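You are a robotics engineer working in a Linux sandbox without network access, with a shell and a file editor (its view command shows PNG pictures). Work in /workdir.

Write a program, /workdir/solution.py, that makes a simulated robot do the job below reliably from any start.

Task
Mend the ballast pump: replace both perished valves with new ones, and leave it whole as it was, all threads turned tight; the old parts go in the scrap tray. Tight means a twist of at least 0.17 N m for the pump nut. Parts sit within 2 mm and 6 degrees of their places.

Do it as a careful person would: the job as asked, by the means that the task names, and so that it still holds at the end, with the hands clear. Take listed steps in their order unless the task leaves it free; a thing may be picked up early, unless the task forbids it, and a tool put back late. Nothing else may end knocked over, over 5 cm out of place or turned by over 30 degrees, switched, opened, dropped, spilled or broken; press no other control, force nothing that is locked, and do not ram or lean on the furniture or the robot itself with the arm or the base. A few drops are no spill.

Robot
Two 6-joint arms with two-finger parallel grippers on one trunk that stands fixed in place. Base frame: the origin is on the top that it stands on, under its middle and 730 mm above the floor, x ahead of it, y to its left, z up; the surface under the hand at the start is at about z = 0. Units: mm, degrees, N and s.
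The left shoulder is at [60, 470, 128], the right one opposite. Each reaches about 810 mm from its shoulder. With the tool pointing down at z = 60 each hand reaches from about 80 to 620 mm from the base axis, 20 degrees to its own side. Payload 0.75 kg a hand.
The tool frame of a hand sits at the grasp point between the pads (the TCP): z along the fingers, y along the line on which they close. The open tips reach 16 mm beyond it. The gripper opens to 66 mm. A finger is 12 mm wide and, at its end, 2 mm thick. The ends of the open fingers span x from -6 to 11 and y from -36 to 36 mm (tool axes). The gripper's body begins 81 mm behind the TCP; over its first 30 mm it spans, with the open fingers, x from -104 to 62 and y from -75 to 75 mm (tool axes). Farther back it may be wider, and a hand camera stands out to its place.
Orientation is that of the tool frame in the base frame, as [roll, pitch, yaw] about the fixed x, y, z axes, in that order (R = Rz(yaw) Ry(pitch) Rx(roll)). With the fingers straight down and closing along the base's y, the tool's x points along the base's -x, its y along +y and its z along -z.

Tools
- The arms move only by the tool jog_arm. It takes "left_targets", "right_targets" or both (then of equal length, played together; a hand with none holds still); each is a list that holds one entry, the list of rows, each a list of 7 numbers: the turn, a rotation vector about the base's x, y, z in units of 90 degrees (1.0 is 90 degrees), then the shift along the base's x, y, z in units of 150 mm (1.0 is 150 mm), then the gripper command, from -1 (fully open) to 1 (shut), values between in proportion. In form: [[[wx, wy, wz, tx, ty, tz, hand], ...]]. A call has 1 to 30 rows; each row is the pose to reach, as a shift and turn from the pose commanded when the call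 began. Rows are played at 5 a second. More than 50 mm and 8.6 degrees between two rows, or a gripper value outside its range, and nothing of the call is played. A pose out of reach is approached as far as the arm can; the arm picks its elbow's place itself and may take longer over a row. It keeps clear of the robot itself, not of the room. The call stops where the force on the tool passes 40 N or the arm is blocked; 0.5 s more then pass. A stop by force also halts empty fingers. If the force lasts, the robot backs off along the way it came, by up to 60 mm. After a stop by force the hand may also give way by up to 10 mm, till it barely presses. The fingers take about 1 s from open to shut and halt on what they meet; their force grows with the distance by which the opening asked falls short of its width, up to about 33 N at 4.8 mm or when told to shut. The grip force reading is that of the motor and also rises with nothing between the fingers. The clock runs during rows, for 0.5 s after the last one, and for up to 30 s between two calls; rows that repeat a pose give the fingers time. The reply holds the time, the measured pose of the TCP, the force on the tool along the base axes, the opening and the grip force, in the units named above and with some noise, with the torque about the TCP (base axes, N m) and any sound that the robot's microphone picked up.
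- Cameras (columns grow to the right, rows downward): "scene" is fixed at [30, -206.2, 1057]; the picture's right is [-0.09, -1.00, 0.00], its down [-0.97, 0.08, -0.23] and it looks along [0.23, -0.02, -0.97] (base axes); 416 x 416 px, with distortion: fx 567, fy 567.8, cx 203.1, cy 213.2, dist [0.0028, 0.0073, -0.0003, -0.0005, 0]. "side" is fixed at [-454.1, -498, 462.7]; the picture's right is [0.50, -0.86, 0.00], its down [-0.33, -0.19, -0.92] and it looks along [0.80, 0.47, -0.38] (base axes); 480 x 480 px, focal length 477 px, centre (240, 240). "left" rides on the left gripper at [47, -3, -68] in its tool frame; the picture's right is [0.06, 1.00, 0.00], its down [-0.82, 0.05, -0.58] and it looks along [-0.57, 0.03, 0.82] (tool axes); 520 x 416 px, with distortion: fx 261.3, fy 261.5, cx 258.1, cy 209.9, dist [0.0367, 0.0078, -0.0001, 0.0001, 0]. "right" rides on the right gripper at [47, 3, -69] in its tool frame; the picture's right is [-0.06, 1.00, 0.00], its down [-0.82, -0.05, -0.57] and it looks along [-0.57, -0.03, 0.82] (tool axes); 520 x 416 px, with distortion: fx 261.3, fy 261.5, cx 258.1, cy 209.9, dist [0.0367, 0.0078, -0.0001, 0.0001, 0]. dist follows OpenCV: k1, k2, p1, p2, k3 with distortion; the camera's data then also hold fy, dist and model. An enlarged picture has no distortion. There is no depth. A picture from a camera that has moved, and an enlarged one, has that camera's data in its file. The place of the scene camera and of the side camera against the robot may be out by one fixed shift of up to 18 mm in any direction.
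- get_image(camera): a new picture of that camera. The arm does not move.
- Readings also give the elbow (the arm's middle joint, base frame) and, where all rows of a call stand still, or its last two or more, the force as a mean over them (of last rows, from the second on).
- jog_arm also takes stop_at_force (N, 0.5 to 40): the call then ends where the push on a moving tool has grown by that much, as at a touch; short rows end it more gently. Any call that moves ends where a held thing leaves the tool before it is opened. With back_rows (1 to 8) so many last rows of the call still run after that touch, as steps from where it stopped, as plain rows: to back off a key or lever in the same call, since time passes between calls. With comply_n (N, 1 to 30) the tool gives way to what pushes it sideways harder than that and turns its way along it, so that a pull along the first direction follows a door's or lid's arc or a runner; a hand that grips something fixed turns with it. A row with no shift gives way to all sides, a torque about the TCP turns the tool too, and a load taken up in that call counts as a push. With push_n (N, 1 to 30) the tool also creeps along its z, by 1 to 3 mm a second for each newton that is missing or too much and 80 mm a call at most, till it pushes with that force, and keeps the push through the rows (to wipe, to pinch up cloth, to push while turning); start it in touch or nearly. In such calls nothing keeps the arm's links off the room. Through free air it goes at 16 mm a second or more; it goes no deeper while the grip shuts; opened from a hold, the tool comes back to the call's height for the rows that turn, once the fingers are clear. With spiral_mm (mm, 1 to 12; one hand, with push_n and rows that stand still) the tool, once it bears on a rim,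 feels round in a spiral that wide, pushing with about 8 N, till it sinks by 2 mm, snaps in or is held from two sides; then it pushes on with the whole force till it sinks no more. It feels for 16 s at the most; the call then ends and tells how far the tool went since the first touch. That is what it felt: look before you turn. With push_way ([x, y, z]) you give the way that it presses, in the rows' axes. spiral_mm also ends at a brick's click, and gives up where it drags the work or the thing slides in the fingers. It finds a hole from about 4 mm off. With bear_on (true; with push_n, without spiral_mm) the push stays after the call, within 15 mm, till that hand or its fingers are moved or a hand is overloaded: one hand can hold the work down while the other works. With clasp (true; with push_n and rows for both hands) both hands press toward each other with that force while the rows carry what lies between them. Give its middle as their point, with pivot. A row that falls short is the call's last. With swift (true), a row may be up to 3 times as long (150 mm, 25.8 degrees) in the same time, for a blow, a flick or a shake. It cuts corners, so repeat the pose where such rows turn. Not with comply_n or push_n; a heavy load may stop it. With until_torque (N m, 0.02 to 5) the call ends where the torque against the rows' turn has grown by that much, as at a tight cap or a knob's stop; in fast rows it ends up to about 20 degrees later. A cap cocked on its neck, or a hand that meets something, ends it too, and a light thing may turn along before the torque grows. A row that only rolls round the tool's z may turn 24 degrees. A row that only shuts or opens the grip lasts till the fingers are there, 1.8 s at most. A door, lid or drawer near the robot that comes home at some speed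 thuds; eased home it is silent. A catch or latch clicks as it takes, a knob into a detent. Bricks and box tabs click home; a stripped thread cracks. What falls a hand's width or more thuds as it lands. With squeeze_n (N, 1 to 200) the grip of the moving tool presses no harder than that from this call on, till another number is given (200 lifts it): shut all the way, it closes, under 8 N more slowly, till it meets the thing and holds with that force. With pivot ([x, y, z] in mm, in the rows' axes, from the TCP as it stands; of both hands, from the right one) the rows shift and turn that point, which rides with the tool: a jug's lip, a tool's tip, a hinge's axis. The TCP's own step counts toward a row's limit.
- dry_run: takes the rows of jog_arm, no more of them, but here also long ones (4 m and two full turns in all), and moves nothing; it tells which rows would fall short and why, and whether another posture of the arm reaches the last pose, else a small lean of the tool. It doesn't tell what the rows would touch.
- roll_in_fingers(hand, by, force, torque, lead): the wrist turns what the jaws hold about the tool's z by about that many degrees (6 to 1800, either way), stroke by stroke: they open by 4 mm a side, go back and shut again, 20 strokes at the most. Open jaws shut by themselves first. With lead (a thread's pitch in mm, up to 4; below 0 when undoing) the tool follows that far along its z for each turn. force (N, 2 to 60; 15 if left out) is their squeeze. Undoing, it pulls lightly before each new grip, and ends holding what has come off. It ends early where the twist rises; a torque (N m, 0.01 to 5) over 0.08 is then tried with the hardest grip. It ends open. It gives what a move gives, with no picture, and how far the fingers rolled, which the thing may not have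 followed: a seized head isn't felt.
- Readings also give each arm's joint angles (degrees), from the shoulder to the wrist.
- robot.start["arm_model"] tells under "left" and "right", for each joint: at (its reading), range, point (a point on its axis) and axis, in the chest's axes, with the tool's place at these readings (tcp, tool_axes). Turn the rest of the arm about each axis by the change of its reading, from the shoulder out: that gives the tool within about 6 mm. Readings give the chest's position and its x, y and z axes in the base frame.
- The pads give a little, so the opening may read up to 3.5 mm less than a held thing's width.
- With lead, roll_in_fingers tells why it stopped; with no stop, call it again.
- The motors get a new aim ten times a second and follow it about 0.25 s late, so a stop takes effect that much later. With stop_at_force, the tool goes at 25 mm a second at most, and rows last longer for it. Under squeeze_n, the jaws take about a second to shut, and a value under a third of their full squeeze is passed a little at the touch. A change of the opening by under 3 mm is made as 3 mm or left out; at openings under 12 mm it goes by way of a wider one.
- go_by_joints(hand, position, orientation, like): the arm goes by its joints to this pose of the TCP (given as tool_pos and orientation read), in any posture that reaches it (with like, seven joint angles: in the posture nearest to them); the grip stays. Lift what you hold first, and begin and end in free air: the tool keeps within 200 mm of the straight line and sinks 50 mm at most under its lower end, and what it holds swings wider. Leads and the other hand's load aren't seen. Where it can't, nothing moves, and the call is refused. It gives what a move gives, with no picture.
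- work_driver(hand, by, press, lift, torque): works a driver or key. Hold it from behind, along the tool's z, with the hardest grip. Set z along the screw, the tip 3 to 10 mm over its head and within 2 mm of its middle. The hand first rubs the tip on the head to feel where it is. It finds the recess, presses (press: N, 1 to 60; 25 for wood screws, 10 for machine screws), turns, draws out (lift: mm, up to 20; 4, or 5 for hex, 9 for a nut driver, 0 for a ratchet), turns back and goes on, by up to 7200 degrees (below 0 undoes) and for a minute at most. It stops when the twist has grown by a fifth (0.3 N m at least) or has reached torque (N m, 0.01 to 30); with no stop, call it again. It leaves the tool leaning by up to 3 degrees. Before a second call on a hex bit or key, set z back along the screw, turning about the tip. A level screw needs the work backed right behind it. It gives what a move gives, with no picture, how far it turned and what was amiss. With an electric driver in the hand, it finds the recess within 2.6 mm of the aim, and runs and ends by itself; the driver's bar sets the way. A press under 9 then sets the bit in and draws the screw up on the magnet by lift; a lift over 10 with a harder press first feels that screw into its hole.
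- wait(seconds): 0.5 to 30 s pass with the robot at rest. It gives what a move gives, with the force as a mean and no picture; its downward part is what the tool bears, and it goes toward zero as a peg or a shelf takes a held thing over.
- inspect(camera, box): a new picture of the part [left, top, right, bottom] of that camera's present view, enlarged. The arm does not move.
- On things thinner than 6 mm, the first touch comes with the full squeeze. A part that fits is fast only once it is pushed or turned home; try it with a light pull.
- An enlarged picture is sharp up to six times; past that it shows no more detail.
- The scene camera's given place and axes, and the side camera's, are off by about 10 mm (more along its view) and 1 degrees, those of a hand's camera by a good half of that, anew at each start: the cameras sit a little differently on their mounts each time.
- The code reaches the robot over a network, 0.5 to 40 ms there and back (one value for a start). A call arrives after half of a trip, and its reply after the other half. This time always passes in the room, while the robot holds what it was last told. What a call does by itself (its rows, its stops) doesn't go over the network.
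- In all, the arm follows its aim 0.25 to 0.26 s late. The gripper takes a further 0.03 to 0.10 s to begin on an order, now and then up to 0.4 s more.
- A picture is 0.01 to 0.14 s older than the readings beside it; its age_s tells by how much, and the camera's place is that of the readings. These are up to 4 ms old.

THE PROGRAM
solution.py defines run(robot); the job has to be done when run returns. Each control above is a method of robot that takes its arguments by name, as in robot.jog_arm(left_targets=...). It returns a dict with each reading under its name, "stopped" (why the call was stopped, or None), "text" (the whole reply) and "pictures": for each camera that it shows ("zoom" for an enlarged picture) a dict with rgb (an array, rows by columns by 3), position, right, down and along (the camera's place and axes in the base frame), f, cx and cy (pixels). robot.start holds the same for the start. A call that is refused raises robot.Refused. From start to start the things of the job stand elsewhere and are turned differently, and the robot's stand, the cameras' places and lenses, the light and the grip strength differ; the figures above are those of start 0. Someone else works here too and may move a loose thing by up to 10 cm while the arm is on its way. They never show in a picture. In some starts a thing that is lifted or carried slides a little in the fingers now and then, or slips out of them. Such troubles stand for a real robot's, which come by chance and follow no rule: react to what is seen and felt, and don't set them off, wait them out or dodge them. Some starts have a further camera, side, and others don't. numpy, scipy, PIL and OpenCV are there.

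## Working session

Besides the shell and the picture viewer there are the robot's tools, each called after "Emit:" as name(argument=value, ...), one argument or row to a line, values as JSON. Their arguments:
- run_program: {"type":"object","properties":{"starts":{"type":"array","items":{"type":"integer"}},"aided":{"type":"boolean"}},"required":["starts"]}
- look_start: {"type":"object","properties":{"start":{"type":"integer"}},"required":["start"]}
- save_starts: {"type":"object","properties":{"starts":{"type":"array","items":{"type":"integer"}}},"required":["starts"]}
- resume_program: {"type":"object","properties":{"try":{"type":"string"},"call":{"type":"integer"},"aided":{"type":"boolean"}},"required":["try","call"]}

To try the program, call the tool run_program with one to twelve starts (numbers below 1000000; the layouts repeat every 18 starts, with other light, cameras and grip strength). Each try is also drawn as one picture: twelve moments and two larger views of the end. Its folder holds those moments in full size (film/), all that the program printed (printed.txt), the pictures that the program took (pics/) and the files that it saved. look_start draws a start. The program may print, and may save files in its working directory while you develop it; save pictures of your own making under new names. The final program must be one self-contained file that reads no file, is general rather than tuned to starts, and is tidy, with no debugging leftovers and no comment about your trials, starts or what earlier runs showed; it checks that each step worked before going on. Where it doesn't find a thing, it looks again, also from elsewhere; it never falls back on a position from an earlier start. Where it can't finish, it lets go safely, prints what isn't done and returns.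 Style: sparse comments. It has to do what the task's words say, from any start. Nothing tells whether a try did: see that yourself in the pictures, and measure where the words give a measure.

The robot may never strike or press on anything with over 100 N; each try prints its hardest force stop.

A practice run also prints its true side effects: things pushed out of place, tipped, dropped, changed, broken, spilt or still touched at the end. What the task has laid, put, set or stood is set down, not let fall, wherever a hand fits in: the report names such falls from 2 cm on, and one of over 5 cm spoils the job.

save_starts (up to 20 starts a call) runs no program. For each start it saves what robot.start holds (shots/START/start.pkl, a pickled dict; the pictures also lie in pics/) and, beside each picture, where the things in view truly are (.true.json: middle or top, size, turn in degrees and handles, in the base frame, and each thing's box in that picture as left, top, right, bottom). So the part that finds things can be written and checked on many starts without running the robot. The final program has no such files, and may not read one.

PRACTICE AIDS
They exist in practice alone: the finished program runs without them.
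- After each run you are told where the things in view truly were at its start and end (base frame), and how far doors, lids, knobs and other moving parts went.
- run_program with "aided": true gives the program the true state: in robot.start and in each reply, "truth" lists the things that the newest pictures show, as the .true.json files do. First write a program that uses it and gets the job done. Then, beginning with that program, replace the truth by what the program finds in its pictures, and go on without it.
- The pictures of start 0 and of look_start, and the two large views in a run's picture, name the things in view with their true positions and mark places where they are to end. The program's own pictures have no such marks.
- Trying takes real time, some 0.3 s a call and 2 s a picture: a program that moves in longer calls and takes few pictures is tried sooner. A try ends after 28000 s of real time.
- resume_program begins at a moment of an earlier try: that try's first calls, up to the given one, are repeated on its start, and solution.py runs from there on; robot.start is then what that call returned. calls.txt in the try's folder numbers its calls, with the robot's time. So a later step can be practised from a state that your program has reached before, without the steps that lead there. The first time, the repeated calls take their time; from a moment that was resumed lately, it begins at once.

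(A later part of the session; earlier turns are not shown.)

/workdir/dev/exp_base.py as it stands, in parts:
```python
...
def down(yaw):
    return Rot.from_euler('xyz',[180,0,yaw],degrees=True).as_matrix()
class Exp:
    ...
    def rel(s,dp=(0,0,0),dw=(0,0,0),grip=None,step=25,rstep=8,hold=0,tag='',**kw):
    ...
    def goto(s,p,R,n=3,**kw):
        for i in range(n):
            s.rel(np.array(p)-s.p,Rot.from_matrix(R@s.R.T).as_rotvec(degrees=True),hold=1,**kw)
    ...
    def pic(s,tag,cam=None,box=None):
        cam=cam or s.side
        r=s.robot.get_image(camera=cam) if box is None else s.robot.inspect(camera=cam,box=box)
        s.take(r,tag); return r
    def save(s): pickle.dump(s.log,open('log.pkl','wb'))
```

View /workdir/pics/m.png

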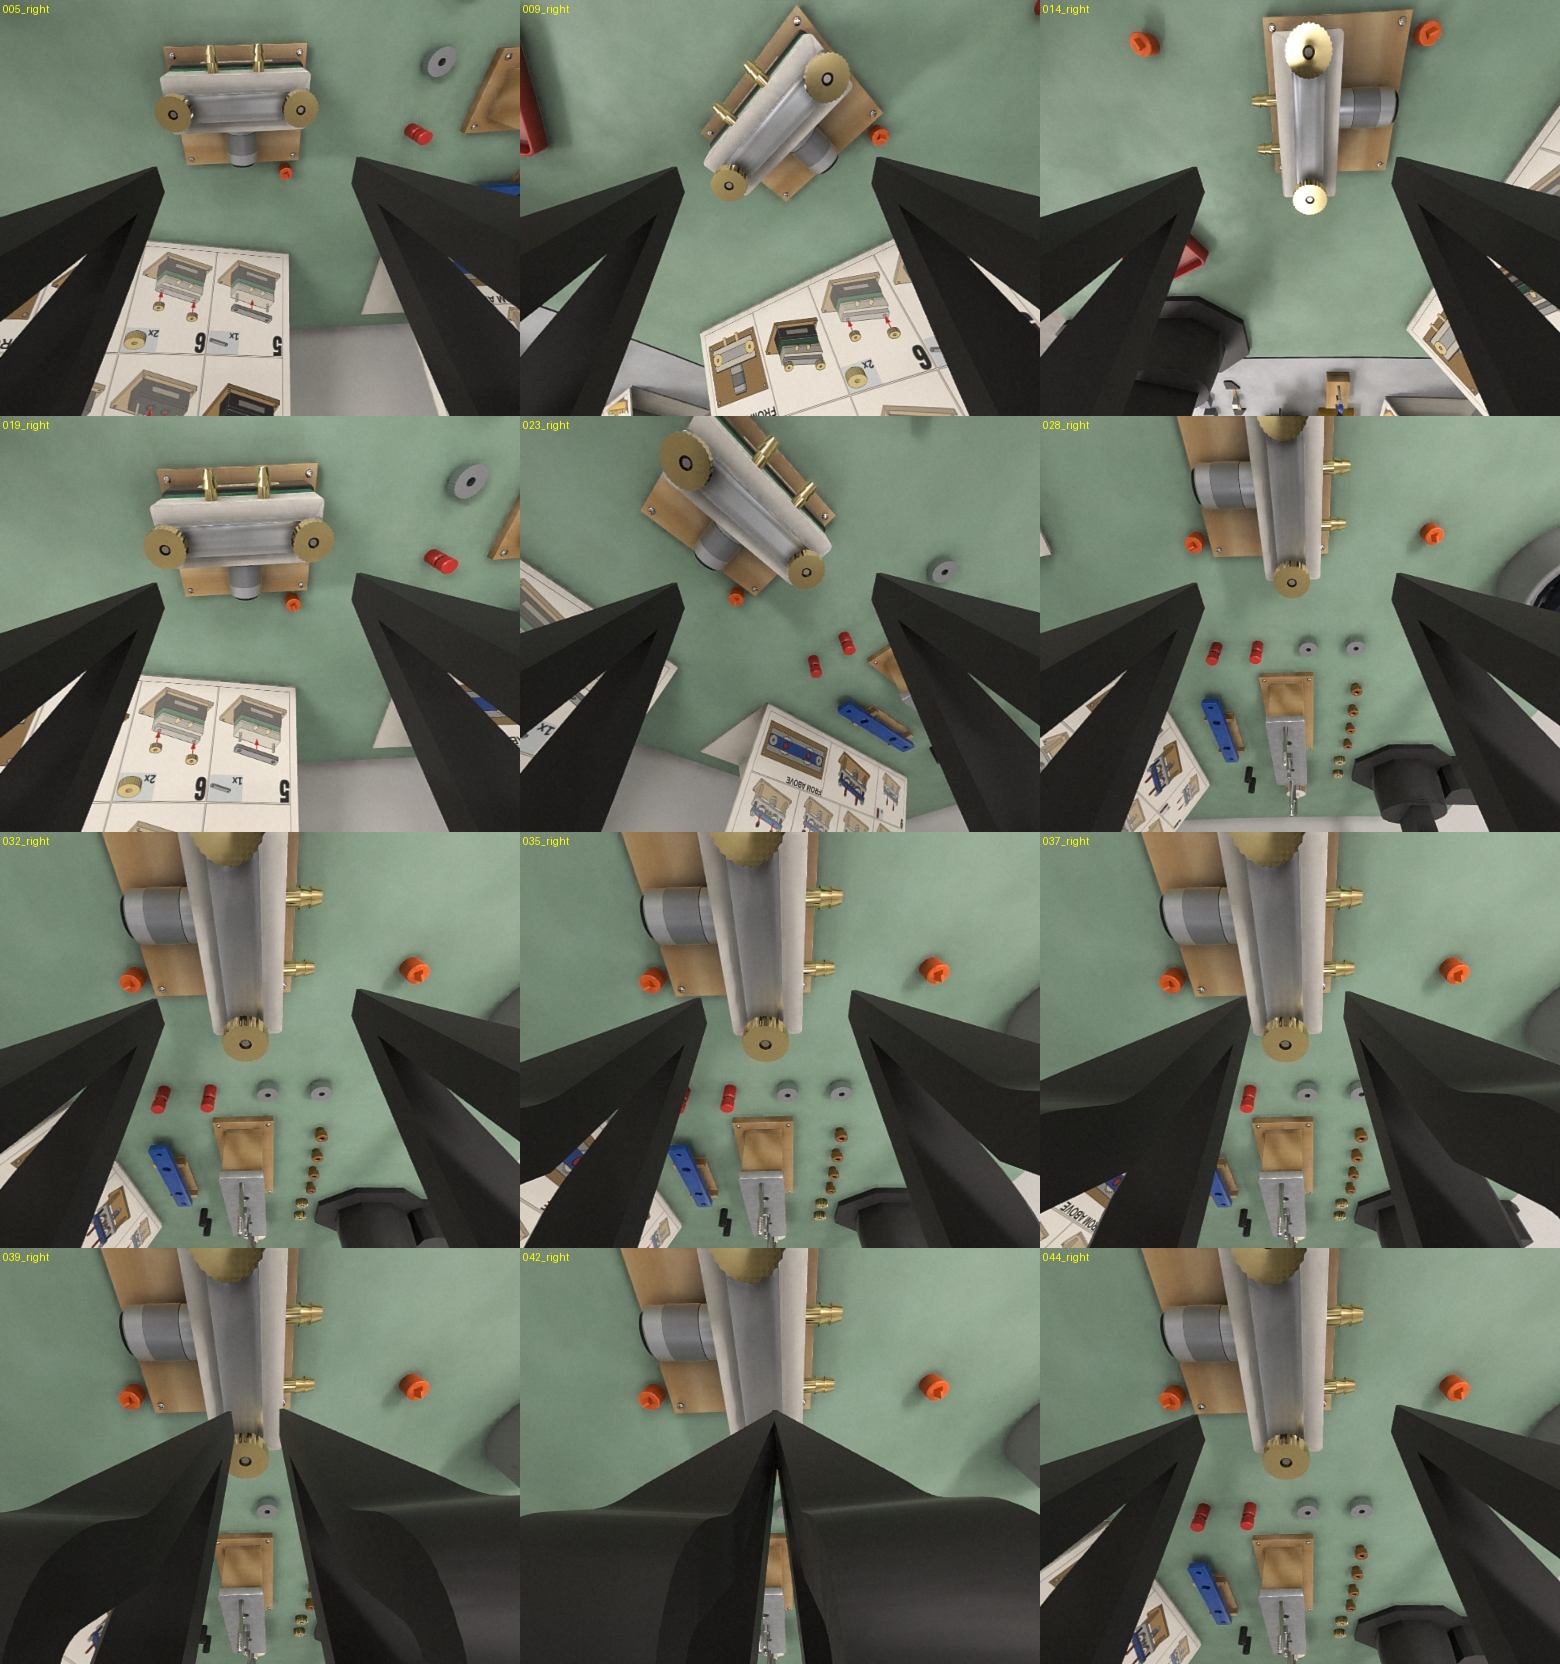

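```bash
cd /workdir; cat > dev/an1.py <<'EOF'
import pickle,numpy as np,sys
from scipy.spatial.transform import Rotation as Rot
np.set_printoptions(precision=2, suppress=True, linewidth=200)
L=pickle.load(open(sys.argv[1],'rb'))
st=L[0]['r']; m=st['arm_model']['right']; ch=np.array(st['chest position'])
J=[0,1,3,4,5,6]
pts=np.array(m['point'])[J]+ch; ax=np.array(m['axis'])[J]; ax/=np.linalg.norm(ax,axis=1)[:,None]; q0=np.array(m['at'])[J]
tcp=np.array(m['tcp'])+ch; R0=Rot.from_matrix(np.array(m['tool_axes']).T).as_matrix()
def fk(q):
    R=np.eye(3); t=np.zeros(3); P=[];A=[]
    for i in range(6):
        P.append(R@pts[i]+t); A.append(R@ax[i])
        Ri=Rot.from_rotvec(ax[i]*(q[i]-q0[i]),degrees=True).as_matrix()
        t=t+R@(pts[i]-Ri@pts[i]); R=R@Ri
    p=R@tcp+t
    Jm=np.array([np.r_[np.cross(a,p-o)*np.pi/180,a] for a,o in zip(A,P)]).T
    return p,R@R0,Jm
def ik(p,R,q):
    q=q.copy()
    for i in range(10):
        a,B,Jm=fk(q); q+=np.linalg.solve(Jm,np.r_[p-a,Rot.from_matrix(R@B.T).as_rotvec(degrees=True)])
    return q
if __name__=='__main__':
  prev=None
  for l in L[1:]:
    if 'time' not in l['r']: continue
    q=np.array(l['state']['right_joint angles'])[J]
    p,R,_=fk(q)
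    qm=ik(l['p'],l['R'],q); qc=ik(l['cp'],l['cR'],q)
    if prev is not None: print(l['tag'][:4].ljust(4),'fkerr',p-l['p'],'dq',qm-prev[0],'dqc',qc-prev[1],'lag',qm-qc)
    prev=(qm,qc)
EOF
python3 dev/an1.py runs/004_start0/log.pkl | cut -c1-200 | sed -n '1,75p'
```

```text
     fkerr [-0.06 -0.27 -0.16] dq [-0.02  0.42 -0.67  0.47 -0.17 -0.39] dqc [-0.41  0.33 -0.62  0.7  -0.12 -0.56] lag [ 0.8  -0.23  0.56 -0.92  0.07  0.73]
     fkerr [-0.14  0.   -0.16] dq [-0.52  0.08 -0.17  0.27  0.01 -0.49] dqc [-0.39 -0.09  0.05  0.23  0.05 -0.17] lag [ 0.68 -0.07  0.34 -0.87  0.03  0.41]
     fkerr [ 0.17 -0.37  0.17] dq [ 0.16 -0.01  6.03 -0.5  -5.74 45.46] dqc [ 0.35 -0.76  6.8  -0.53 -6.51 45.46] lag [ 0.49  0.69 -0.42 -0.85  0.8   0.42]
     fkerr [-0.33 -0.1   0.04] dq [ 0.05 -0.04  0.13  0.25  0.05  0.14] dqc [-0.04 -0.35  0.19  0.46 -0.07 -0.15] lag [ 0.57  0.99 -0.48 -1.06  0.91  0.7 ]
     fkerr [-0.16  0.1   0.34] dq [-0.04  0.    0.06  0.1  -0.08 -0.04] dqc [-0.09 -0.3   0.05  0.22 -0.11 -0.29] lag [ 0.62  1.29 -0.47 -1.18  0.94  0.96]
     fkerr [-0.02  0.14  0.07] dq [ 0.45 -0.01 -0.04 -0.88  0.16 44.87] dqc [ 0.72 -0.53  0.31 -1.52 -0.47 45.56] lag [ 0.35  1.81 -0.82 -0.54  1.57  0.26]
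     fkerr [ 0.19 -0.3  -0.26] dq [-0.27 -0.01 -0.05  0.86 -0.03  0.21] dqc [-0.48 -0.29  0.04  0.97 -0.23 -0.09] lag [ 0.56  2.1  -0.91 -0.65  1.77  0.56]
     fkerr [-0.05  0.02  0.04] dq [-0.13 -0.04  0.11  0.06 -0.38 -0.13] dqc [-0.22 -0.28  0.08  0.13 -0.19 -0.32] lag [ 0.65  2.35 -0.88 -0.72  1.58  0.75]
     fkerr [-0.04  0.32 -0.01] dq [ -1.35   0.    -2.11   2.66   3.39 -91.19] dqc [ -1.18   2.49  -3.87   2.37   5.19 -91.17] lag [ 0.47 -0.14  0.88 -0.43 -0.22  0.72]
     fkerr [ 0.12 -0.38  0.1 ] dq [ 0.89 -0.04  1.13 -2.45 -2.66  0.33] dqc [ 1.25 -0.28  2.12 -2.6  -3.17  0.94] lag [ 0.11  0.1  -0.11 -0.28  0.29  0.11]
     fkerr [ 0.02 -0.21 -0.23] dq [ 0.38 -0.04  1.4  -0.21 -0.79  0.89] dqc [ 0.37 -0.21  0.94 -0.15 -0.48  0.67] lag [ 0.12  0.27  0.35 -0.33 -0.02  0.33]
     fkerr [ 0.26 -0.38 -0.17] dq [ -0.06   0.07  -0.28   0.6    0.5  -45.37] dqc [ -0.16   0.16  -0.91   0.36   0.88 -45.36] lag [ 0.22  0.17  0.98 -0.09 -0.4   0.32]
     fkerr [ 0.1  -0.13 -0.19] dq [-0.08  0.01 -0.41 -0.61  0.06 -0.16] dqc [ 0.05 -0.2  -0.21 -0.57 -0.16  0.15] lag [ 0.09  0.38  0.77 -0.14 -0.18  0.  ]
     fkerr [ 0.36 -0.18 -0.29] dq [ 0.05 -0.05  0.06  0.17 -0.15  0.45] dqc [ 0.13 -0.22  0.21  0.04 -0.22  0.33] lag [ 0.01  0.54  0.62 -0.01 -0.12  0.12]
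     fkerr [-0.32  0.19  0.05] dq [ -0.05   0.05  -0.1    0.69   0.11 -45.07] dqc [ -0.26   0.07  -0.18   0.58   0.35 -45.46] lag [ 0.22  0.52  0.7   0.1  -0.35  0.52]
     fkerr [-0.44 -0.33 -0.28] dq [-0.11  0.07 -0.06 -0.14  0.04 -0.6 ] dqc [ 0.14 -0.2   0.25 -0.84 -0.18 -0.06] lag [-0.02  0.79  0.39  0.8  -0.14 -0.03]
     fkerr [-0.14  0.16 -0.24] dq [-0.02 -0.18  0.47 -0.76 -0.38  0.4 ] dqc [ 0.25 -0.26  0.3  -0.72 -0.21  0.56] lag [-0.29  0.87  0.56  0.76 -0.31 -0.19]
     fkerr [-0.34  0.02 -0.56] dq [ 0.17 -0.05  7.87  0.04 -8.49  0.07] dqc [ 0.27  0.71  8.3   0.03 -9.09  0.29] lag [-0.39  0.11  0.13  0.76  0.3  -0.41]
     fkerr [-0.12  0.03  0.19] dq [ 0.28  0.08  0.43 -0.31 -0.79  0.43] dqc [ 0.09  0.98  0.12  0.02 -0.52  0.1 ] lag [-0.21 -0.79  0.44  0.44  0.02 -0.07]
     fkerr [-0.01 -0.28 -0.53] dq [-0.02  0.93 -0.03  0.32 -0.03 -0.39] dqc [-0.18  0.91 -0.33  0.32  0.28 -0.35] lag [-0.06 -0.78  0.74  0.44 -0.29 -0.11]
     fkerr [-0.41 -0.01 -0.23] dq [-0.02  0.    0.05 -0.   -0.06 -0.12] dqc [-0.  0. -0. -0.  0. -0.] lag [-0.07 -0.77  0.79  0.44 -0.34 -0.23]
     fkerr [-0.41 -0.01 -0.03] dq [-0.04  0.04 -0.02  0.09  0.03 -0.06] dqc [ 0. -0.  0.  0.  0.  0.] lag [-0.11 -0.73  0.77  0.52 -0.32 -0.28]
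     fkerr [-0.05 -0.38 -0.27] dq [ 0.04  0.11 -0.06 -0.05  0.04  0.05] dqc [-0. -0.  0. -0. -0. -0.] lag [-0.08 -0.63  0.71  0.47 -0.28 -0.24]
     fkerr [-0.15 -0.38 -0.07] dq [-0.05  0.05 -0.03  0.09  0.03 -0.07] dqc [-0.  0. -0. -0.  0. -0.] lag [-0.13 -0.58  0.68  0.56 -0.24 -0.31]
     fkerr [-0.25 -0.33 -0.3 ] dq [ 0.   -0.01  0.02 -0.14  0.03  0.03] dqc [ 0.  0.  0. -0. -0.  0.] lag [-0.13 -0.59  0.7   0.42 -0.21 -0.28]
hyst fkerr [-0.54 -0.31 -0.44] dq [-0.05  0.14 -0.09  0.04  0.08 -0.06] dqc [-0.23  0.19 -0.27 -0.    0.08 -0.23] lag [ 0.05 -0.64  0.89  0.46 -0.22 -0.1 ]
hyst fkerr [ 0.05 -0.11  0.01] dq [-0.12  0.25 -0.29 -0.05  0.12 -0.11] dqc [-0.23  0.19 -0.28 -0.    0.09 -0.23] lag [ 0.16 -0.57  0.87  0.41 -0.18  0.02]
hyst fkerr [-0.31 -0.21 -0.09] dq [-0.23  0.28 -0.29 -0.    0.01 -0.33] dqc [-0.23  0.19 -0.28 -0.    0.09 -0.23] lag [ 0.16 -0.48  0.86  0.41 -0.25 -0.09]
hyst fkerr [-0.19 -0.13  0.19] dq [-0.29  0.09 -0.12 -0.    0.04 -0.19] dqc [-0.23  0.19 -0.28 -0.    0.09 -0.23] lag [ 0.1  -0.59  1.02  0.41 -0.3  -0.05]
hyst fkerr [-0.06 -0.17 -0.07] dq [-0.18  0.19 -0.33 -0.    0.14 -0.18] dqc [-0.23  0.19 -0.29 -0.    0.09 -0.23] lag [ 0.14 -0.6   0.98  0.41 -0.25 -0.  ]
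hyst fkerr [-0.21  0.11 -0.46] dq [-0.25  0.18 -0.15  0.03  0.1  -0.26] dqc [-0.23  0.2  -0.29 -0.    0.09 -0.23] lag [ 0.12 -0.62  1.12  0.44 -0.24 -0.03]
hyst fkerr [-0.31  0.01 -0.46] dq [-0.03 -0.03  0.04  0.05 -0.1  -0.04] dqc [ 0.23 -0.2   0.29  0.   -0.09  0.23] lag [-0.14 -0.45  0.88  0.49 -0.25 -0.3 ]
hyst fkerr [-0.21  0.01 -0.36] dq [ 0.01 -0.01  0.03  0.   -0.02  0.01] dqc [ 0.23 -0.19  0.29  0.   -0.09  0.23] lag [-0.35 -0.26  0.62  0.49 -0.18 -0.51]
hyst fkerr [ 0.2  -0.23 -0.06] dq [ 0.29  0.07 -0.04 -0.05  0.06  0.29] dqc [ 0.23 -0.19  0.28  0.   -0.09  0.23] lag [-0.3  -0.    0.3   0.44 -0.03 -0.45]
hyst fkerr [-0.02  0.04  0.13] dq [0.14 0.01 0.12 0.04 0.   0.13] dqc [ 0.23 -0.19  0.28  0.   -0.09  0.23] lag [-0.39  0.2   0.14  0.48  0.06 -0.54]
hyst fkerr [ 0.05 -0.27 -0.41] dq [ 0.23 -0.03  0.34 -0.01 -0.08  0.24] dqc [ 0.23 -0.19  0.28  0.   -0.09  0.23] lag [-0.38  0.36  0.2   0.47  0.06 -0.54]
hyst fkerr [ 0.1  -0.1  -0.15] dq [ 0.2  -0.01  0.46 -0.01 -0.23  0.2 ] dqc [ 0.23 -0.19  0.27  0.   -0.08  0.23] lag [-0.42  0.54  0.39  0.45 -0.09 -0.57]
hyst fkerr [-0.2   0.1  -0.01] dq [ 0.23 -0.07  0.19  0.04  0.02  0.23] dqc [ 0.23 -0.19  0.27  0.   -0.08  0.23] lag [-0.42  0.65  0.31  0.49  0.02 -0.58]
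hyst fkerr [ 0.01 -0.17  0.17] dq [ 0.24  0.05  0.27 -0.01 -0.09  0.25] dqc [ 0.23 -0.18  0.27  0.   -0.08  0.23] lag [-0.41  0.88  0.3   0.49  0.01 -0.56]
hyst fkerr [ 0.14 -0.55 -0.54] dq [ 0.22 -0.09  0.29  0.04 -0.06  0.21] dqc [ 0.24 -0.18  0.27  0.   -0.08  0.24] lag [-0.42  0.98  0.33  0.53  0.02 -0.59]
hyst fkerr [ 0.2  -0.02 -0.35] dq [ 0.39 -0.03  0.18 -0.04 -0.06  0.4 ] dqc [ 0.24 -0.18  0.26  0.   -0.08  0.24] lag [-0.27  1.13  0.24  0.49  0.04 -0.42]
hyst fkerr [ 0.2  -0.44  0.28] dq [ 0.21  0.02  0.25  0.05 -0.13  0.2 ] dqc [ 0.24 -0.18  0.26  0.   -0.08  0.24] lag [-0.3   1.33  0.23  0.54 -0.02 -0.46]
hyst fkerr [ 0.53 -0.06  0.27] dq [ 0.26 -0.04  0.26 -0.09 -0.05  0.28] dqc [ 0.24 -0.18  0.26  0.   -0.08  0.24] lag [-0.28  1.47  0.24  0.45  0.02 -0.43]
hyst fkerr [ 0.63 -0.06  0.17] dq [ 0.01 -0.01 -0.    0.    0.01  0.01] dqc [-0.24  0.18 -0.26 -0.    0.08 -0.24] lag [-0.03  1.28  0.49  0.45 -0.05 -0.18]
hyst fkerr [ 0.45 -0.36 -0.32] dq [-0.22 -0.08  0.02  0.04 -0.02 -0.33] dqc [-0.24  0.18 -0.26 -0.    0.08 -0.24] lag [-0.01  1.02  0.77  0.49 -0.15 -0.27]
hyst fkerr [ 0.15 -0.47 -0.42] dq [-0.23  0.04 -0.08 -0.    0.04 -0.13] dqc [-0.24  0.18 -0.26 -0.    0.08 -0.24] lag [-0.01  0.88  0.95  0.48 -0.19 -0.16]
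hyst fkerr [-0.02 -0.36 -0.72] dq [-0.23 -0.03 -0.21  0.    0.02 -0.23] dqc [-0.24  0.18 -0.27 -0.    0.08 -0.24] lag [ 0.    0.66  1.    0.49 -0.25 -0.15]
hyst fkerr [-0.1   0.03 -0.22] dq [-0.23  0.03 -0.05 -0.01  0.01 -0.23] dqc [-0.23  0.18 -0.27 -0.    0.08 -0.23] lag [ 0.    0.51  1.23  0.48 -0.32 -0.15]
hyst fkerr [-0.28  0.12 -0.61] dq [-0.25 -0.02 -0.45  0.05  0.16 -0.27] dqc [-0.23  0.19 -0.27 -0.    0.08 -0.23] lag [-0.01  0.3   1.05  0.54 -0.24 -0.18]
hyst fkerr [ 0.26 -0.25 -0.39] dq [ 0.    0.05 -0.42 -0.03  0.02  0.  ] dqc [ 0.13  0.33 -0.49  0.    0.15  0.13] lag [-0.14  0.01  1.11  0.51 -0.38 -0.31]
hyst fkerr [-0.16 -0.22 -0.53] dq [ 0.06 -0.01 -0.61 -0.02  0.26  0.06] dqc [ 0.13  0.33 -0.49  0.    0.16  0.13] lag [-0.21 -0.33  0.99  0.49 -0.27 -0.37]
hyst fkerr [ 0.2  -0.15 -0.01] dq [ 0.03  0.19 -0.63  0.01  0.22  0.03] dqc [ 0.13  0.34 -0.49  0.    0.16  0.13] lag [-0.31 -0.47  0.85  0.5  -0.21 -0.47]
hyst fkerr [ 0.05 -0.21  0.24] dq [ 0.16  0.18 -0.32  0.05  0.05  0.15] dqc [ 0.13  0.34 -0.5   0.    0.16  0.13] lag [-0.28 -0.63  1.03  0.55 -0.32 -0.44]
hyst fkerr [-0.14  0.1  -0.01] dq [ 0.06  0.36 -0.48  0.    0.13  0.06] dqc [ 0.13  0.34 -0.5   0.    0.16  0.12] lag [-0.34 -0.62  1.05  0.55 -0.35 -0.51]
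hyst fkerr [ 0.34 -0.39 -0.21] dq [ 0.09  0.33 -0.58  0.    0.25  0.09] dqc [ 0.13  0.34 -0.51  0.    0.17  0.12] lag [-0.38 -0.63  0.97  0.55 -0.27 -0.55]
hyst fkerr [-0.22 -0.02 -0.01] dq [ 0.01 -0.    0.04  0.   -0.04  0.01] dqc [-0.13 -0.34  0.51 -0.   -0.17 -0.12] lag [-0.25 -0.29  0.51  0.55 -0.14 -0.41]
hyst fkerr [-0.16  0.24  0.22] dq [ 0.02 -0.03  0.6  -0.06 -0.25  0.03] dqc [-0.13 -0.34  0.5  -0.   -0.16 -0.12] lag [-0.1   0.01  0.6   0.49 -0.23 -0.26]
hyst fkerr [-0.18  0.15  0.11] dq [-0.01  0.04  0.02  0.04  0.07 -0.02] dqc [-0.13 -0.34  0.5  -0.   -0.16 -0.13] lag [ 0.01  0.39  0.13  0.53  0.01 -0.15]
hyst fkerr [-0.04  0.12  0.07] dq [-0.09 -0.04  0.55  0.03 -0.15 -0.1 ] dqc [-0.13 -0.34  0.49 -0.   -0.16 -0.13] lag [ 0.05  0.69  0.18  0.56  0.02 -0.12]
hyst fkerr [-0.14 -0.42 -0.17] dq [-0.03  0.02  0.52 -0.11 -0.14 -0.  ] dqc [-0.13 -0.33  0.49 -0.   -0.16 -0.13] lag [0.15 1.04 0.21 0.45 0.03 0.01]
hyst fkerr [ 0.29 -0.41 -0.28] dq [-0.28 -0.06  0.47  0.07 -0.14 -0.29] dqc [-0.13 -0.33  0.49 -0.   -0.15 -0.13] lag [-0.    1.31  0.2   0.51  0.05 -0.16]
hyst fkerr [ 0.04 -0.3   0.15] dq [-0.15  0.03  0.4   0.02 -0.07 -0.14] dqc [-0.13 -0.33  0.48 -0.   -0.15 -0.13] lag [-0.02  1.67  0.11  0.54  0.13 -0.17]
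hyst fkerr [ 0.13  0.19 -0.34] dq [-0.12 -0.48  0.76 -0.01 -0.29 -0.22] dqc [-0.13 -0.33  0.48 -0.   -0.15 -0.13] lag [-0.    1.53  0.4   0.53 -0.   -0.26]
hyst fkerr [-0.46 -0.07 -0.28] dq [-0.1  -0.37  0.56 -0.   -0.19 -0.1 ] dqc [-0.13 -0.33  0.47 -0.   -0.15 -0.13] lag [ 0.03  1.49  0.48  0.52 -0.05 -0.23]
hyst fkerr [-0.41  0.48  0.17] dq [-0.23 -0.14  0.21 -0.01 -0.07 -0.23] dqc [-0.13 -0.33  0.47 -0.   -0.14 -0.13] lag [-0.06  1.68  0.21  0.52  0.03 -0.32]
hyst fkerr [-0.19  0.07  0.27] dq [-0.05 -0.25  0.25 -0.    0.   -0.05] dqc [-0.14 -0.33  0.47 -0.   -0.14 -0.13] lag [ 0.03  1.76 -0.01  0.52  0.17 -0.23]
hyst fkerr [-0.02 -0.14 -0.21] dq [-0.19 -0.46  0.59  0.04 -0.22 -0.2 ] dqc [-0.14 -0.33  0.46 -0.   -0.14 -0.14] lag [-0.02  1.62  0.12  0.56  0.1  -0.29]
hyst fkerr [-0.02 -0.14 -0.41] dq [ 0.   -0.01 -0.03 -0.    0.04  0.  ] dqc [ 0.14  0.33 -0.46  0.    0.14  0.14] lag [-0.16  1.28  0.56  0.56 -0.01 -0.43]
hyst fkerr [-0.55  0.12  0.02] dq [ 0.06 -0.04 -0.   -0.08 -0.01  0.17] dqc [ 0.14  0.33 -0.47  0.    0.14  0.13] lag [-0.24  0.92  1.03  0.48 -0.16 -0.39]
hyst fkerr [-0.15 -0.07 -0.29] dq [ 0.03 -0.03 -0.32  0.07  0.04  0.01] dqc [ 0.13  0.33 -0.47  0.    0.14  0.13] lag [-0.34  0.56  1.18  0.54 -0.26 -0.51]
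hyst fkerr [-0.5   0.28 -0.17] dq [ 0.16 -0.02 -0.55 -0.05  0.07  0.17] dqc [ 0.13  0.33 -0.47  0.    0.15  0.13] lag [-0.32  0.22  1.1   0.49 -0.34 -0.48]
hyst fkerr [-0.2  -0.03  0.27] dq [ 0.03  0.03 -0.46  0.07  0.12  0.01] dqc [ 0.13  0.33 -0.48  0.    0.15  0.13] lag [-0.42 -0.08  1.11  0.55 -0.37 -0.6 ]
hyst fkerr [-0.64 -0.36 -0.19] dq [ 0.28  0.04 -0.64 -0.02  0.25  0.28] dqc [ 0.13  0.33 -0.48  0.    0.15  0.13] lag [-0.28 -0.37  0.95  0.53 -0.27 -0.45]
hyst fkerr [-0.49  0.2   0.35] dq [ 0.   -0.03 -0.15 -0.05  0.27  0.01] dqc [-0.   -0.07 -0.28  0.    0.36 -0.  ] lag [-0.27 -0.33  1.08  0.48 -0.36 -0.43]
hyst fkerr [-0.57 -0.12 -0.73] dq [-0.01 -0.   -0.46  0.05  0.38 -0.02] dqc [-0.   -0.07 -0.29  0.    0.36 -0.  ] lag [-0.28 -0.26  0.91  0.53 -0.34 -0.45]
```

```bash
cd /workdir; python3 -c "
from PIL import Image
a=Image.open('runs/004_start0/pics/019_right.png').crop((130,30,390,210)).resize((1040,720),Image.BICUBIC)
b=Image.open('runs/004_start0/pics/032_right.png').crop((100,0,360,240)).resize((780,720),Image.BICUBIC)
W=Image.new('RGB',(1820,720)); W.paste(a,(0,0)); W.paste(b,(1040,0)); W.save('pics/m.png')"
```

```text
(no output)
```

View /workdir/pics/m.png

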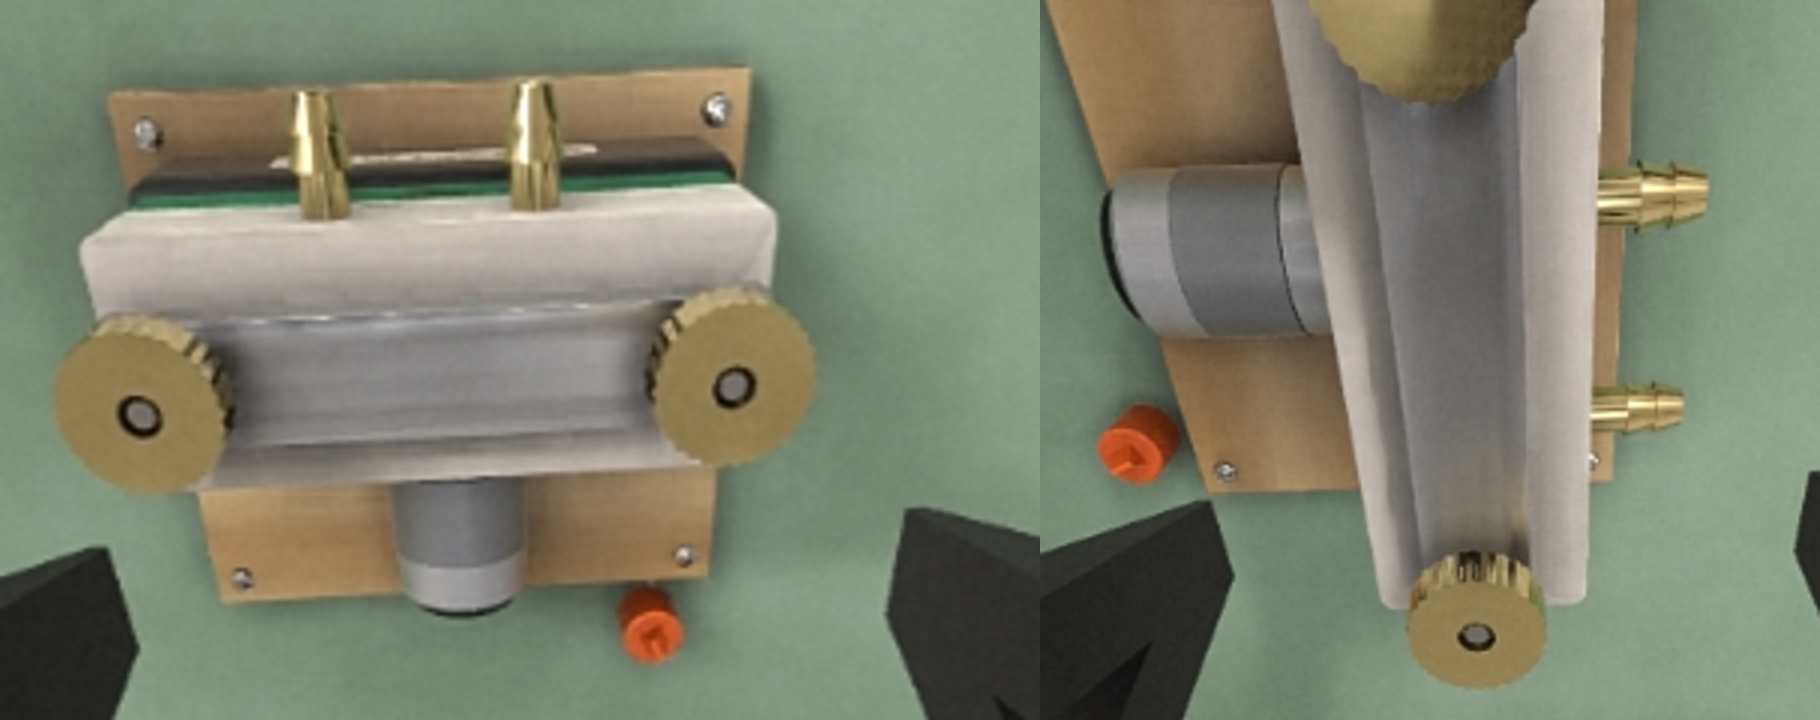

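```bash
cd /workdir; grep -o ' w [0-9.-]* [0-9.-]*' runs/004_start0/printed.txt | head -13 | tr '\n' ';'; python3 -c "
from PIL import Image
import numpy as np
def g(f,box,s):
    a=np.array(Image.open(f).crop(box)).astype(float)/255
    return Image.fromarray((a**0.5*255).astype('uint8')).resize(((box[2]-box[0])*s,(box[3]-box[1])*s),Image.BICUBIC)
W=Image.new('RGB',(1560,1600))
W.paste(g('runs/004_start0/pics/044_right.png',(0,140,520,416),3),(0,0))
W.paste(g('runs/004_start0/pics/039_right.png',(0,140,520,416),3),(0,828))
W.save('pics/m.png')"
```

```text
 w 66.0 0.0; w 66.0 0.1; w 66.0 0.1; w 66.0 0.2; w 66.0 0.0; w 66.0 0.1; w 66.0 0.2; w 50.0 0.1; w 33.0 0.0; w 16.0 0.1; w 0.0 25.9; w 65.6 0.0; w 65.6 0.1;
```

View /workdir/pics/m.png

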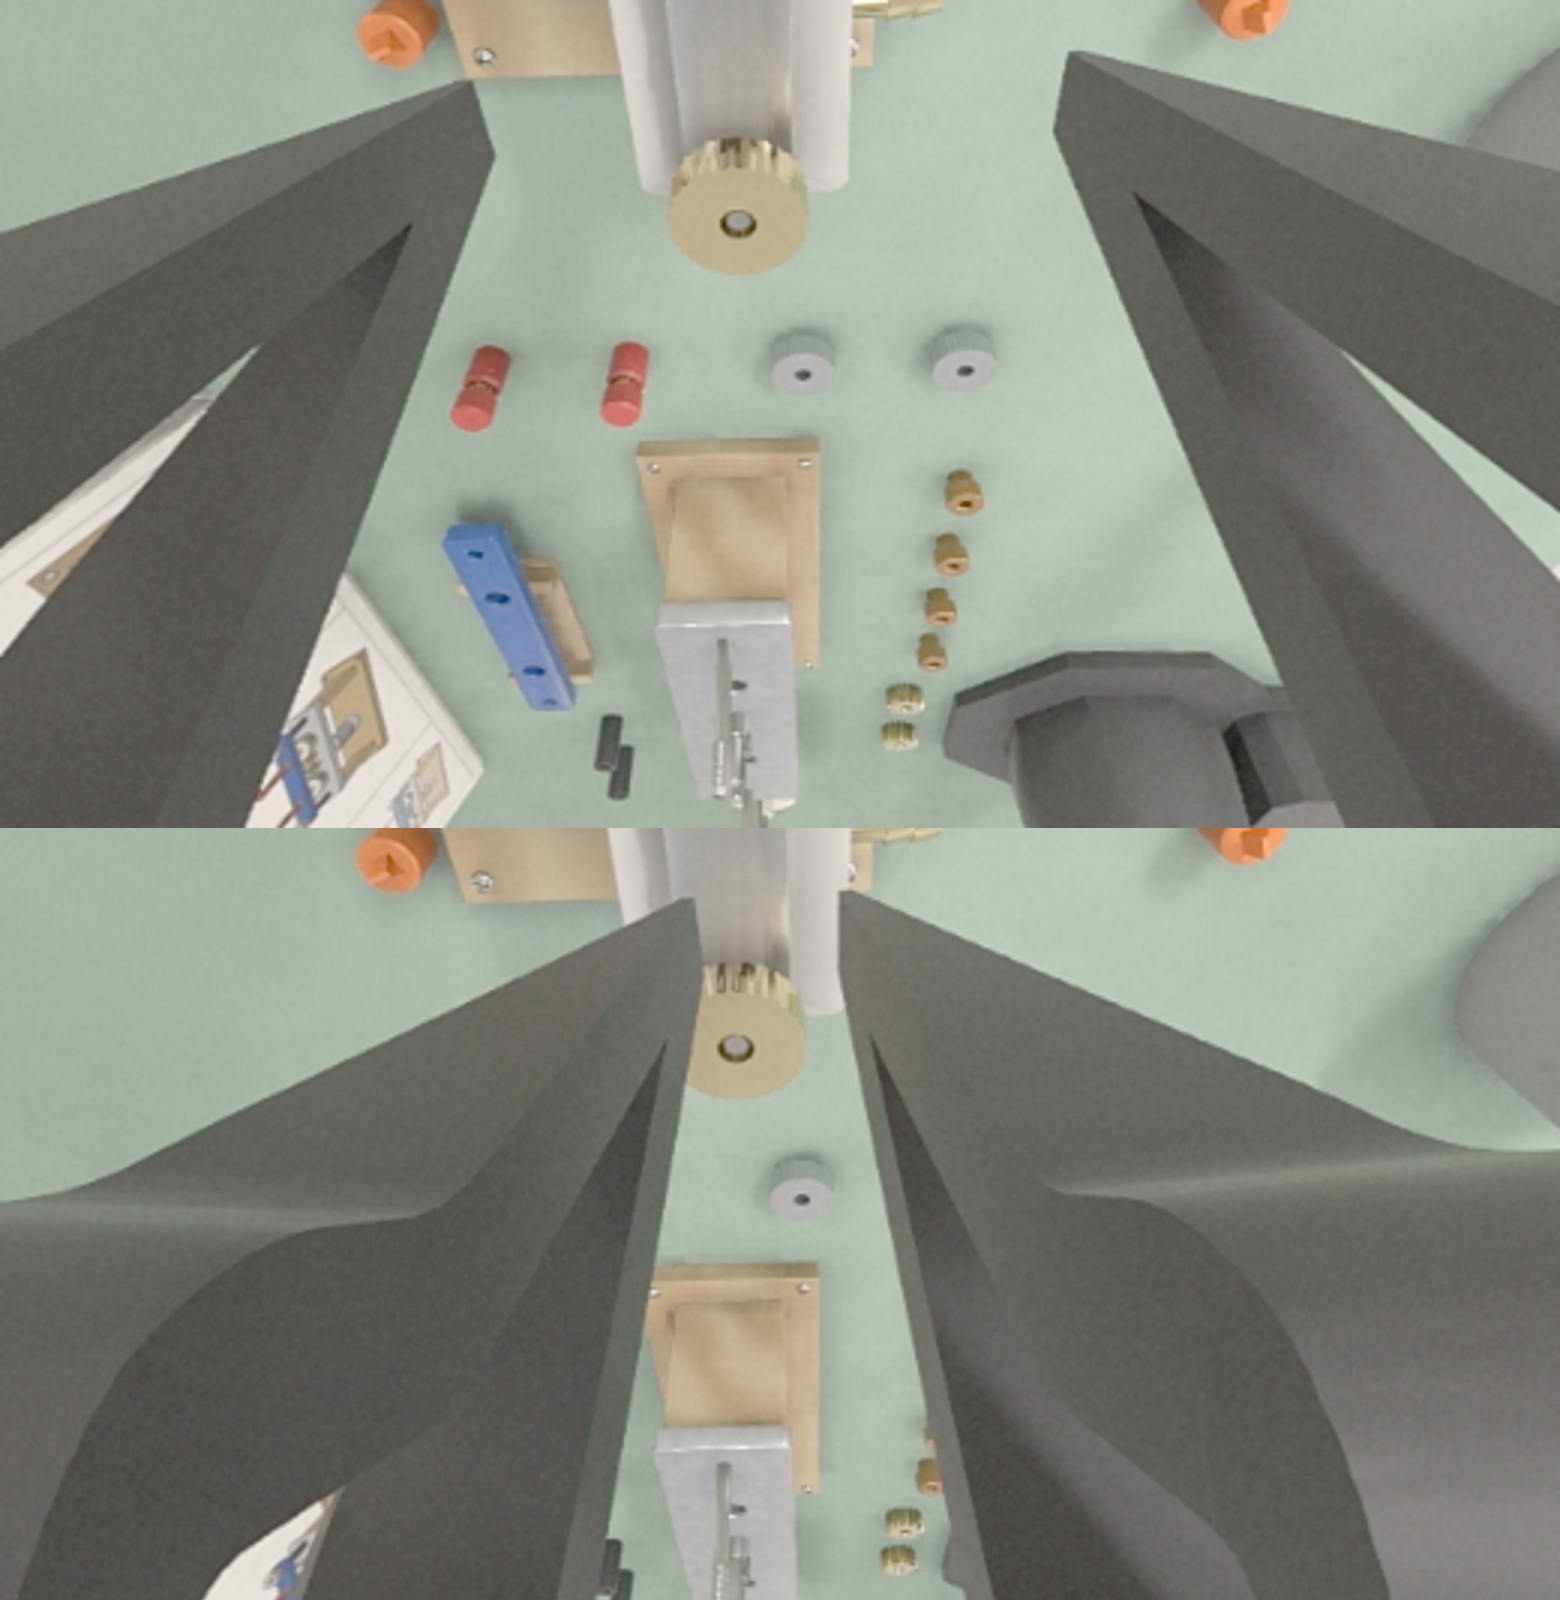

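```bash
cd /workdir; python3 -c "
from PIL import Image
import numpy as np
W=Image.new('RGB',(260*6,208*3+208*3))
for i in range(18):
    im=Image.open(f'shots/{i}/pics/000_right.png').resize((260,208),Image.LANCZOS)
    W.paste(im,((i%6)*260,(i//6)*208))
    im=Image.open(f'shots/{i}/pics/000_side.png').resize((208,208),Image.LANCZOS)
    W.paste(im,((i%6)*260,(i//6+3)*208))
W.save('pics/m.png')
import pickle
from scipy.spatial.transform import Rotation as Rot
np.set_printoptions(precision=3,suppress=True)
for i in range(0,18,3):
    d=pickle.load(open(f'shots/{i}/start.pkl','rb')); p=d['pictures']['right']
    R=Rot.from_euler('xyz',d['right_orientation'],degrees=True).as_matrix()
    print(i,R.T@(p['position']-d['right_tool_pos']),R.T@p['right'],R.T@p['along'],p['cx'],p['cy'],p['f'],p['rgb'].shape)
"
```

```text
0 [ 47.165   3.047 -67.283] [-0.061  0.998 -0.001] [-0.574 -0.034  0.818] 258.1 209.9 261.3 (416, 520, 3)
3 [ 47.052   3.149 -67.072] [-0.059  0.998 -0.001] [-0.574 -0.033  0.818] 258.1 209.9 261.3 (416, 520, 3)
6 [ 47.099   3.047 -67.022] [-0.06   0.998 -0.001] [-0.575 -0.034  0.818] 258.1 209.9 261.3 (416, 520, 3)
9 [ 47.281   3.23  -67.108] [-0.061  0.998  0.001] [-0.575 -0.036  0.818] 258.1 209.9 261.3 (416, 520, 3)
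12 [ 46.868   3.067 -66.886] [-0.058  0.998  0.   ] [-0.576 -0.034  0.817] 258.1 209.9 261.3 (416, 520, 3)
15 [ 47.446   2.782 -66.952] [-0.06   0.998  0.   ] [-0.575 -0.035  0.817] 258.1 209.9 261.3 (416, 520, 3)
```

View /workdir/pics/m.png

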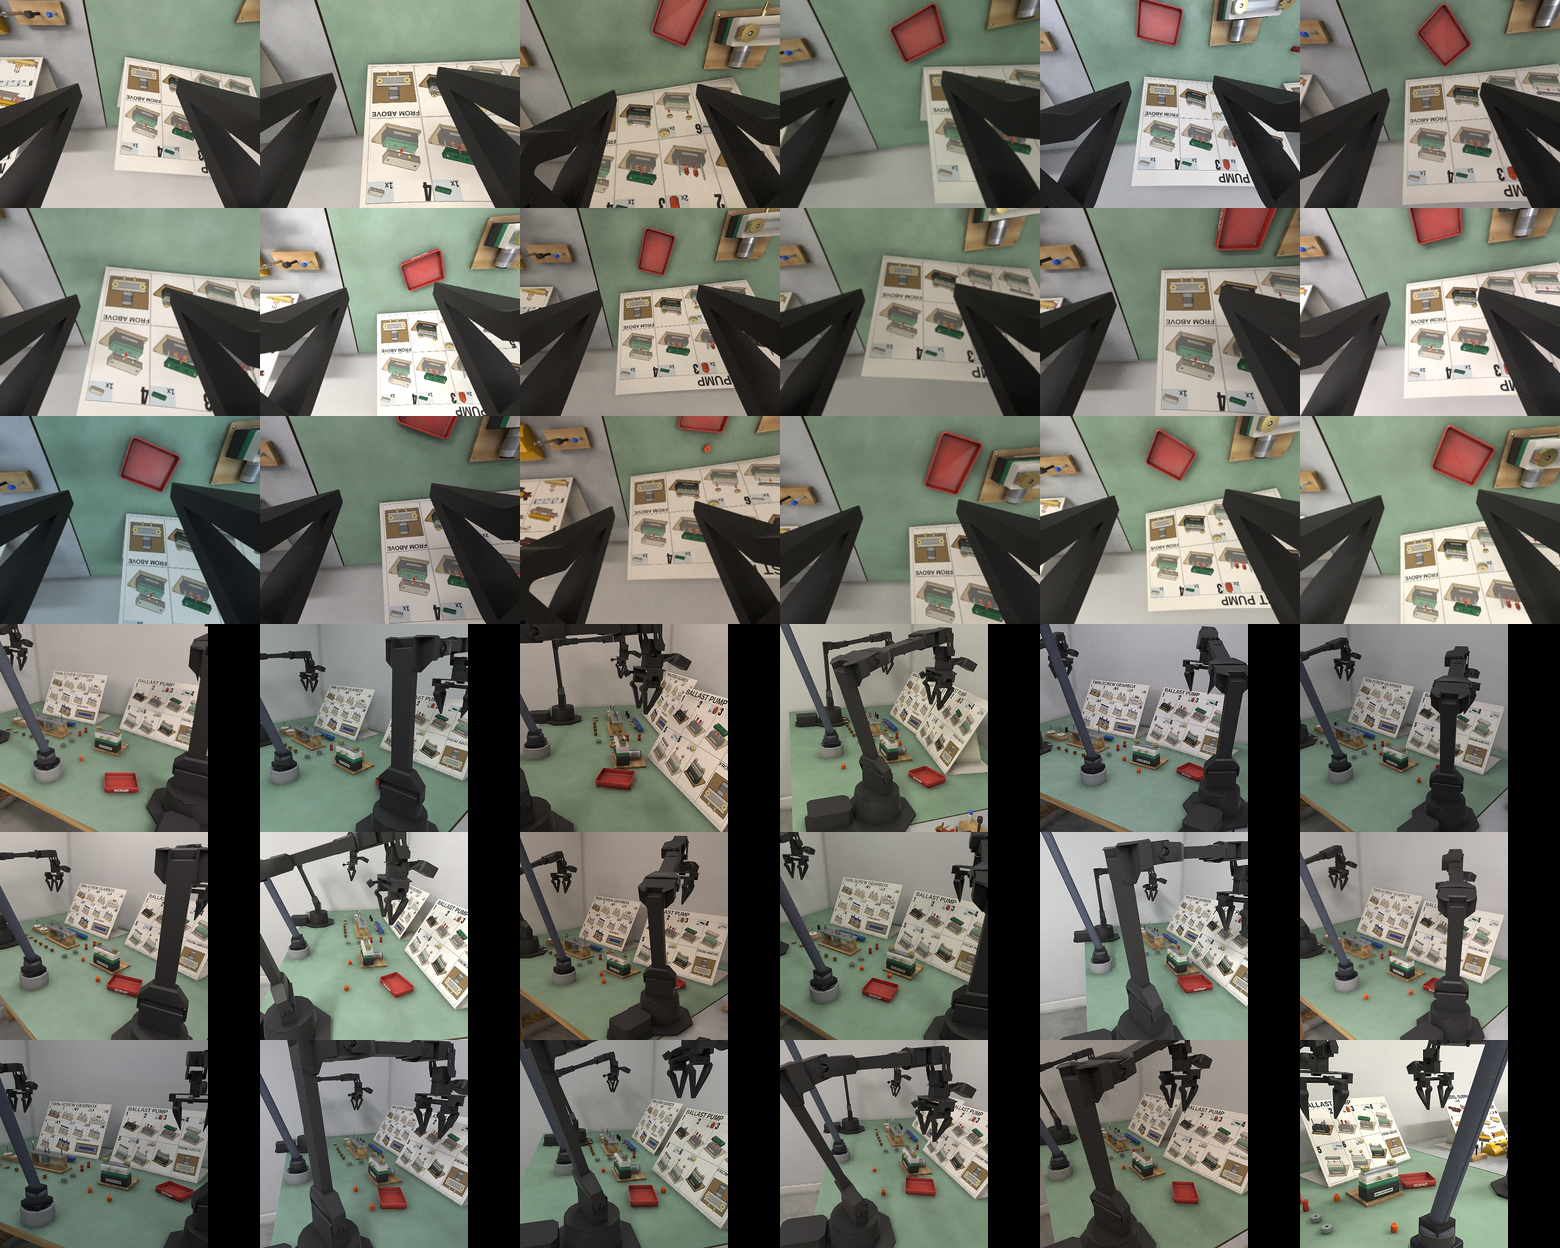

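```bash
cd /workdir; cat > dev/e2.py <<'EOF'
def run(robot):
    e=Exp(robot); t0=time.time()
    P=np.array([t for t in robot.start['truth'] if t['name']=='valve plate'][0]['centre'],float); P[2]=0
    e.goto([e.p[0],e.p[1],300],down(180),n=1)
    e.goto(P+[-30,-60,300],down(180),n=1); e.pic('high')
    for g in (-0.2,0.5,-1):
        e.rel(grip=g,hold=4); e.pic('g%g'%g)
    for yaw in (180,135,90,45,135,225,270):
        e.goto(P+[0,0,215],down(yaw),n=2); e.pic('y%d'%yaw)
    e.goto(P+[0,25,150],down(270),n=2); e.pic('low')
    e.goto(P+[0,-25,150],down(90),n=2); e.pic('low')
    e.goto(P+[0,-45,130],down(180),n=2); e.pic('low')
    e.goto(P+[0,45,130],down(180),n=2); e.pic('low')
    e.goto(P+[-100,45,160],down(180),n=2); e.pic('far')
    e.goto(P+[-100,-100,160],down(225),n=2); e.pic('far')
    e.goto(P+[0,-150,160],down(270),n=2); e.pic('far')
    e.goto(P+[0,-150,220],down(270),n=1)
    e.goto(P+[0,110,220],down(90),n=2); e.pic('far')
    print('t',time.time()-t0)
    e.save()
EOF
cat dev/exp_base.py dev/e2.py > solution.py
```

```text
(no output)
```

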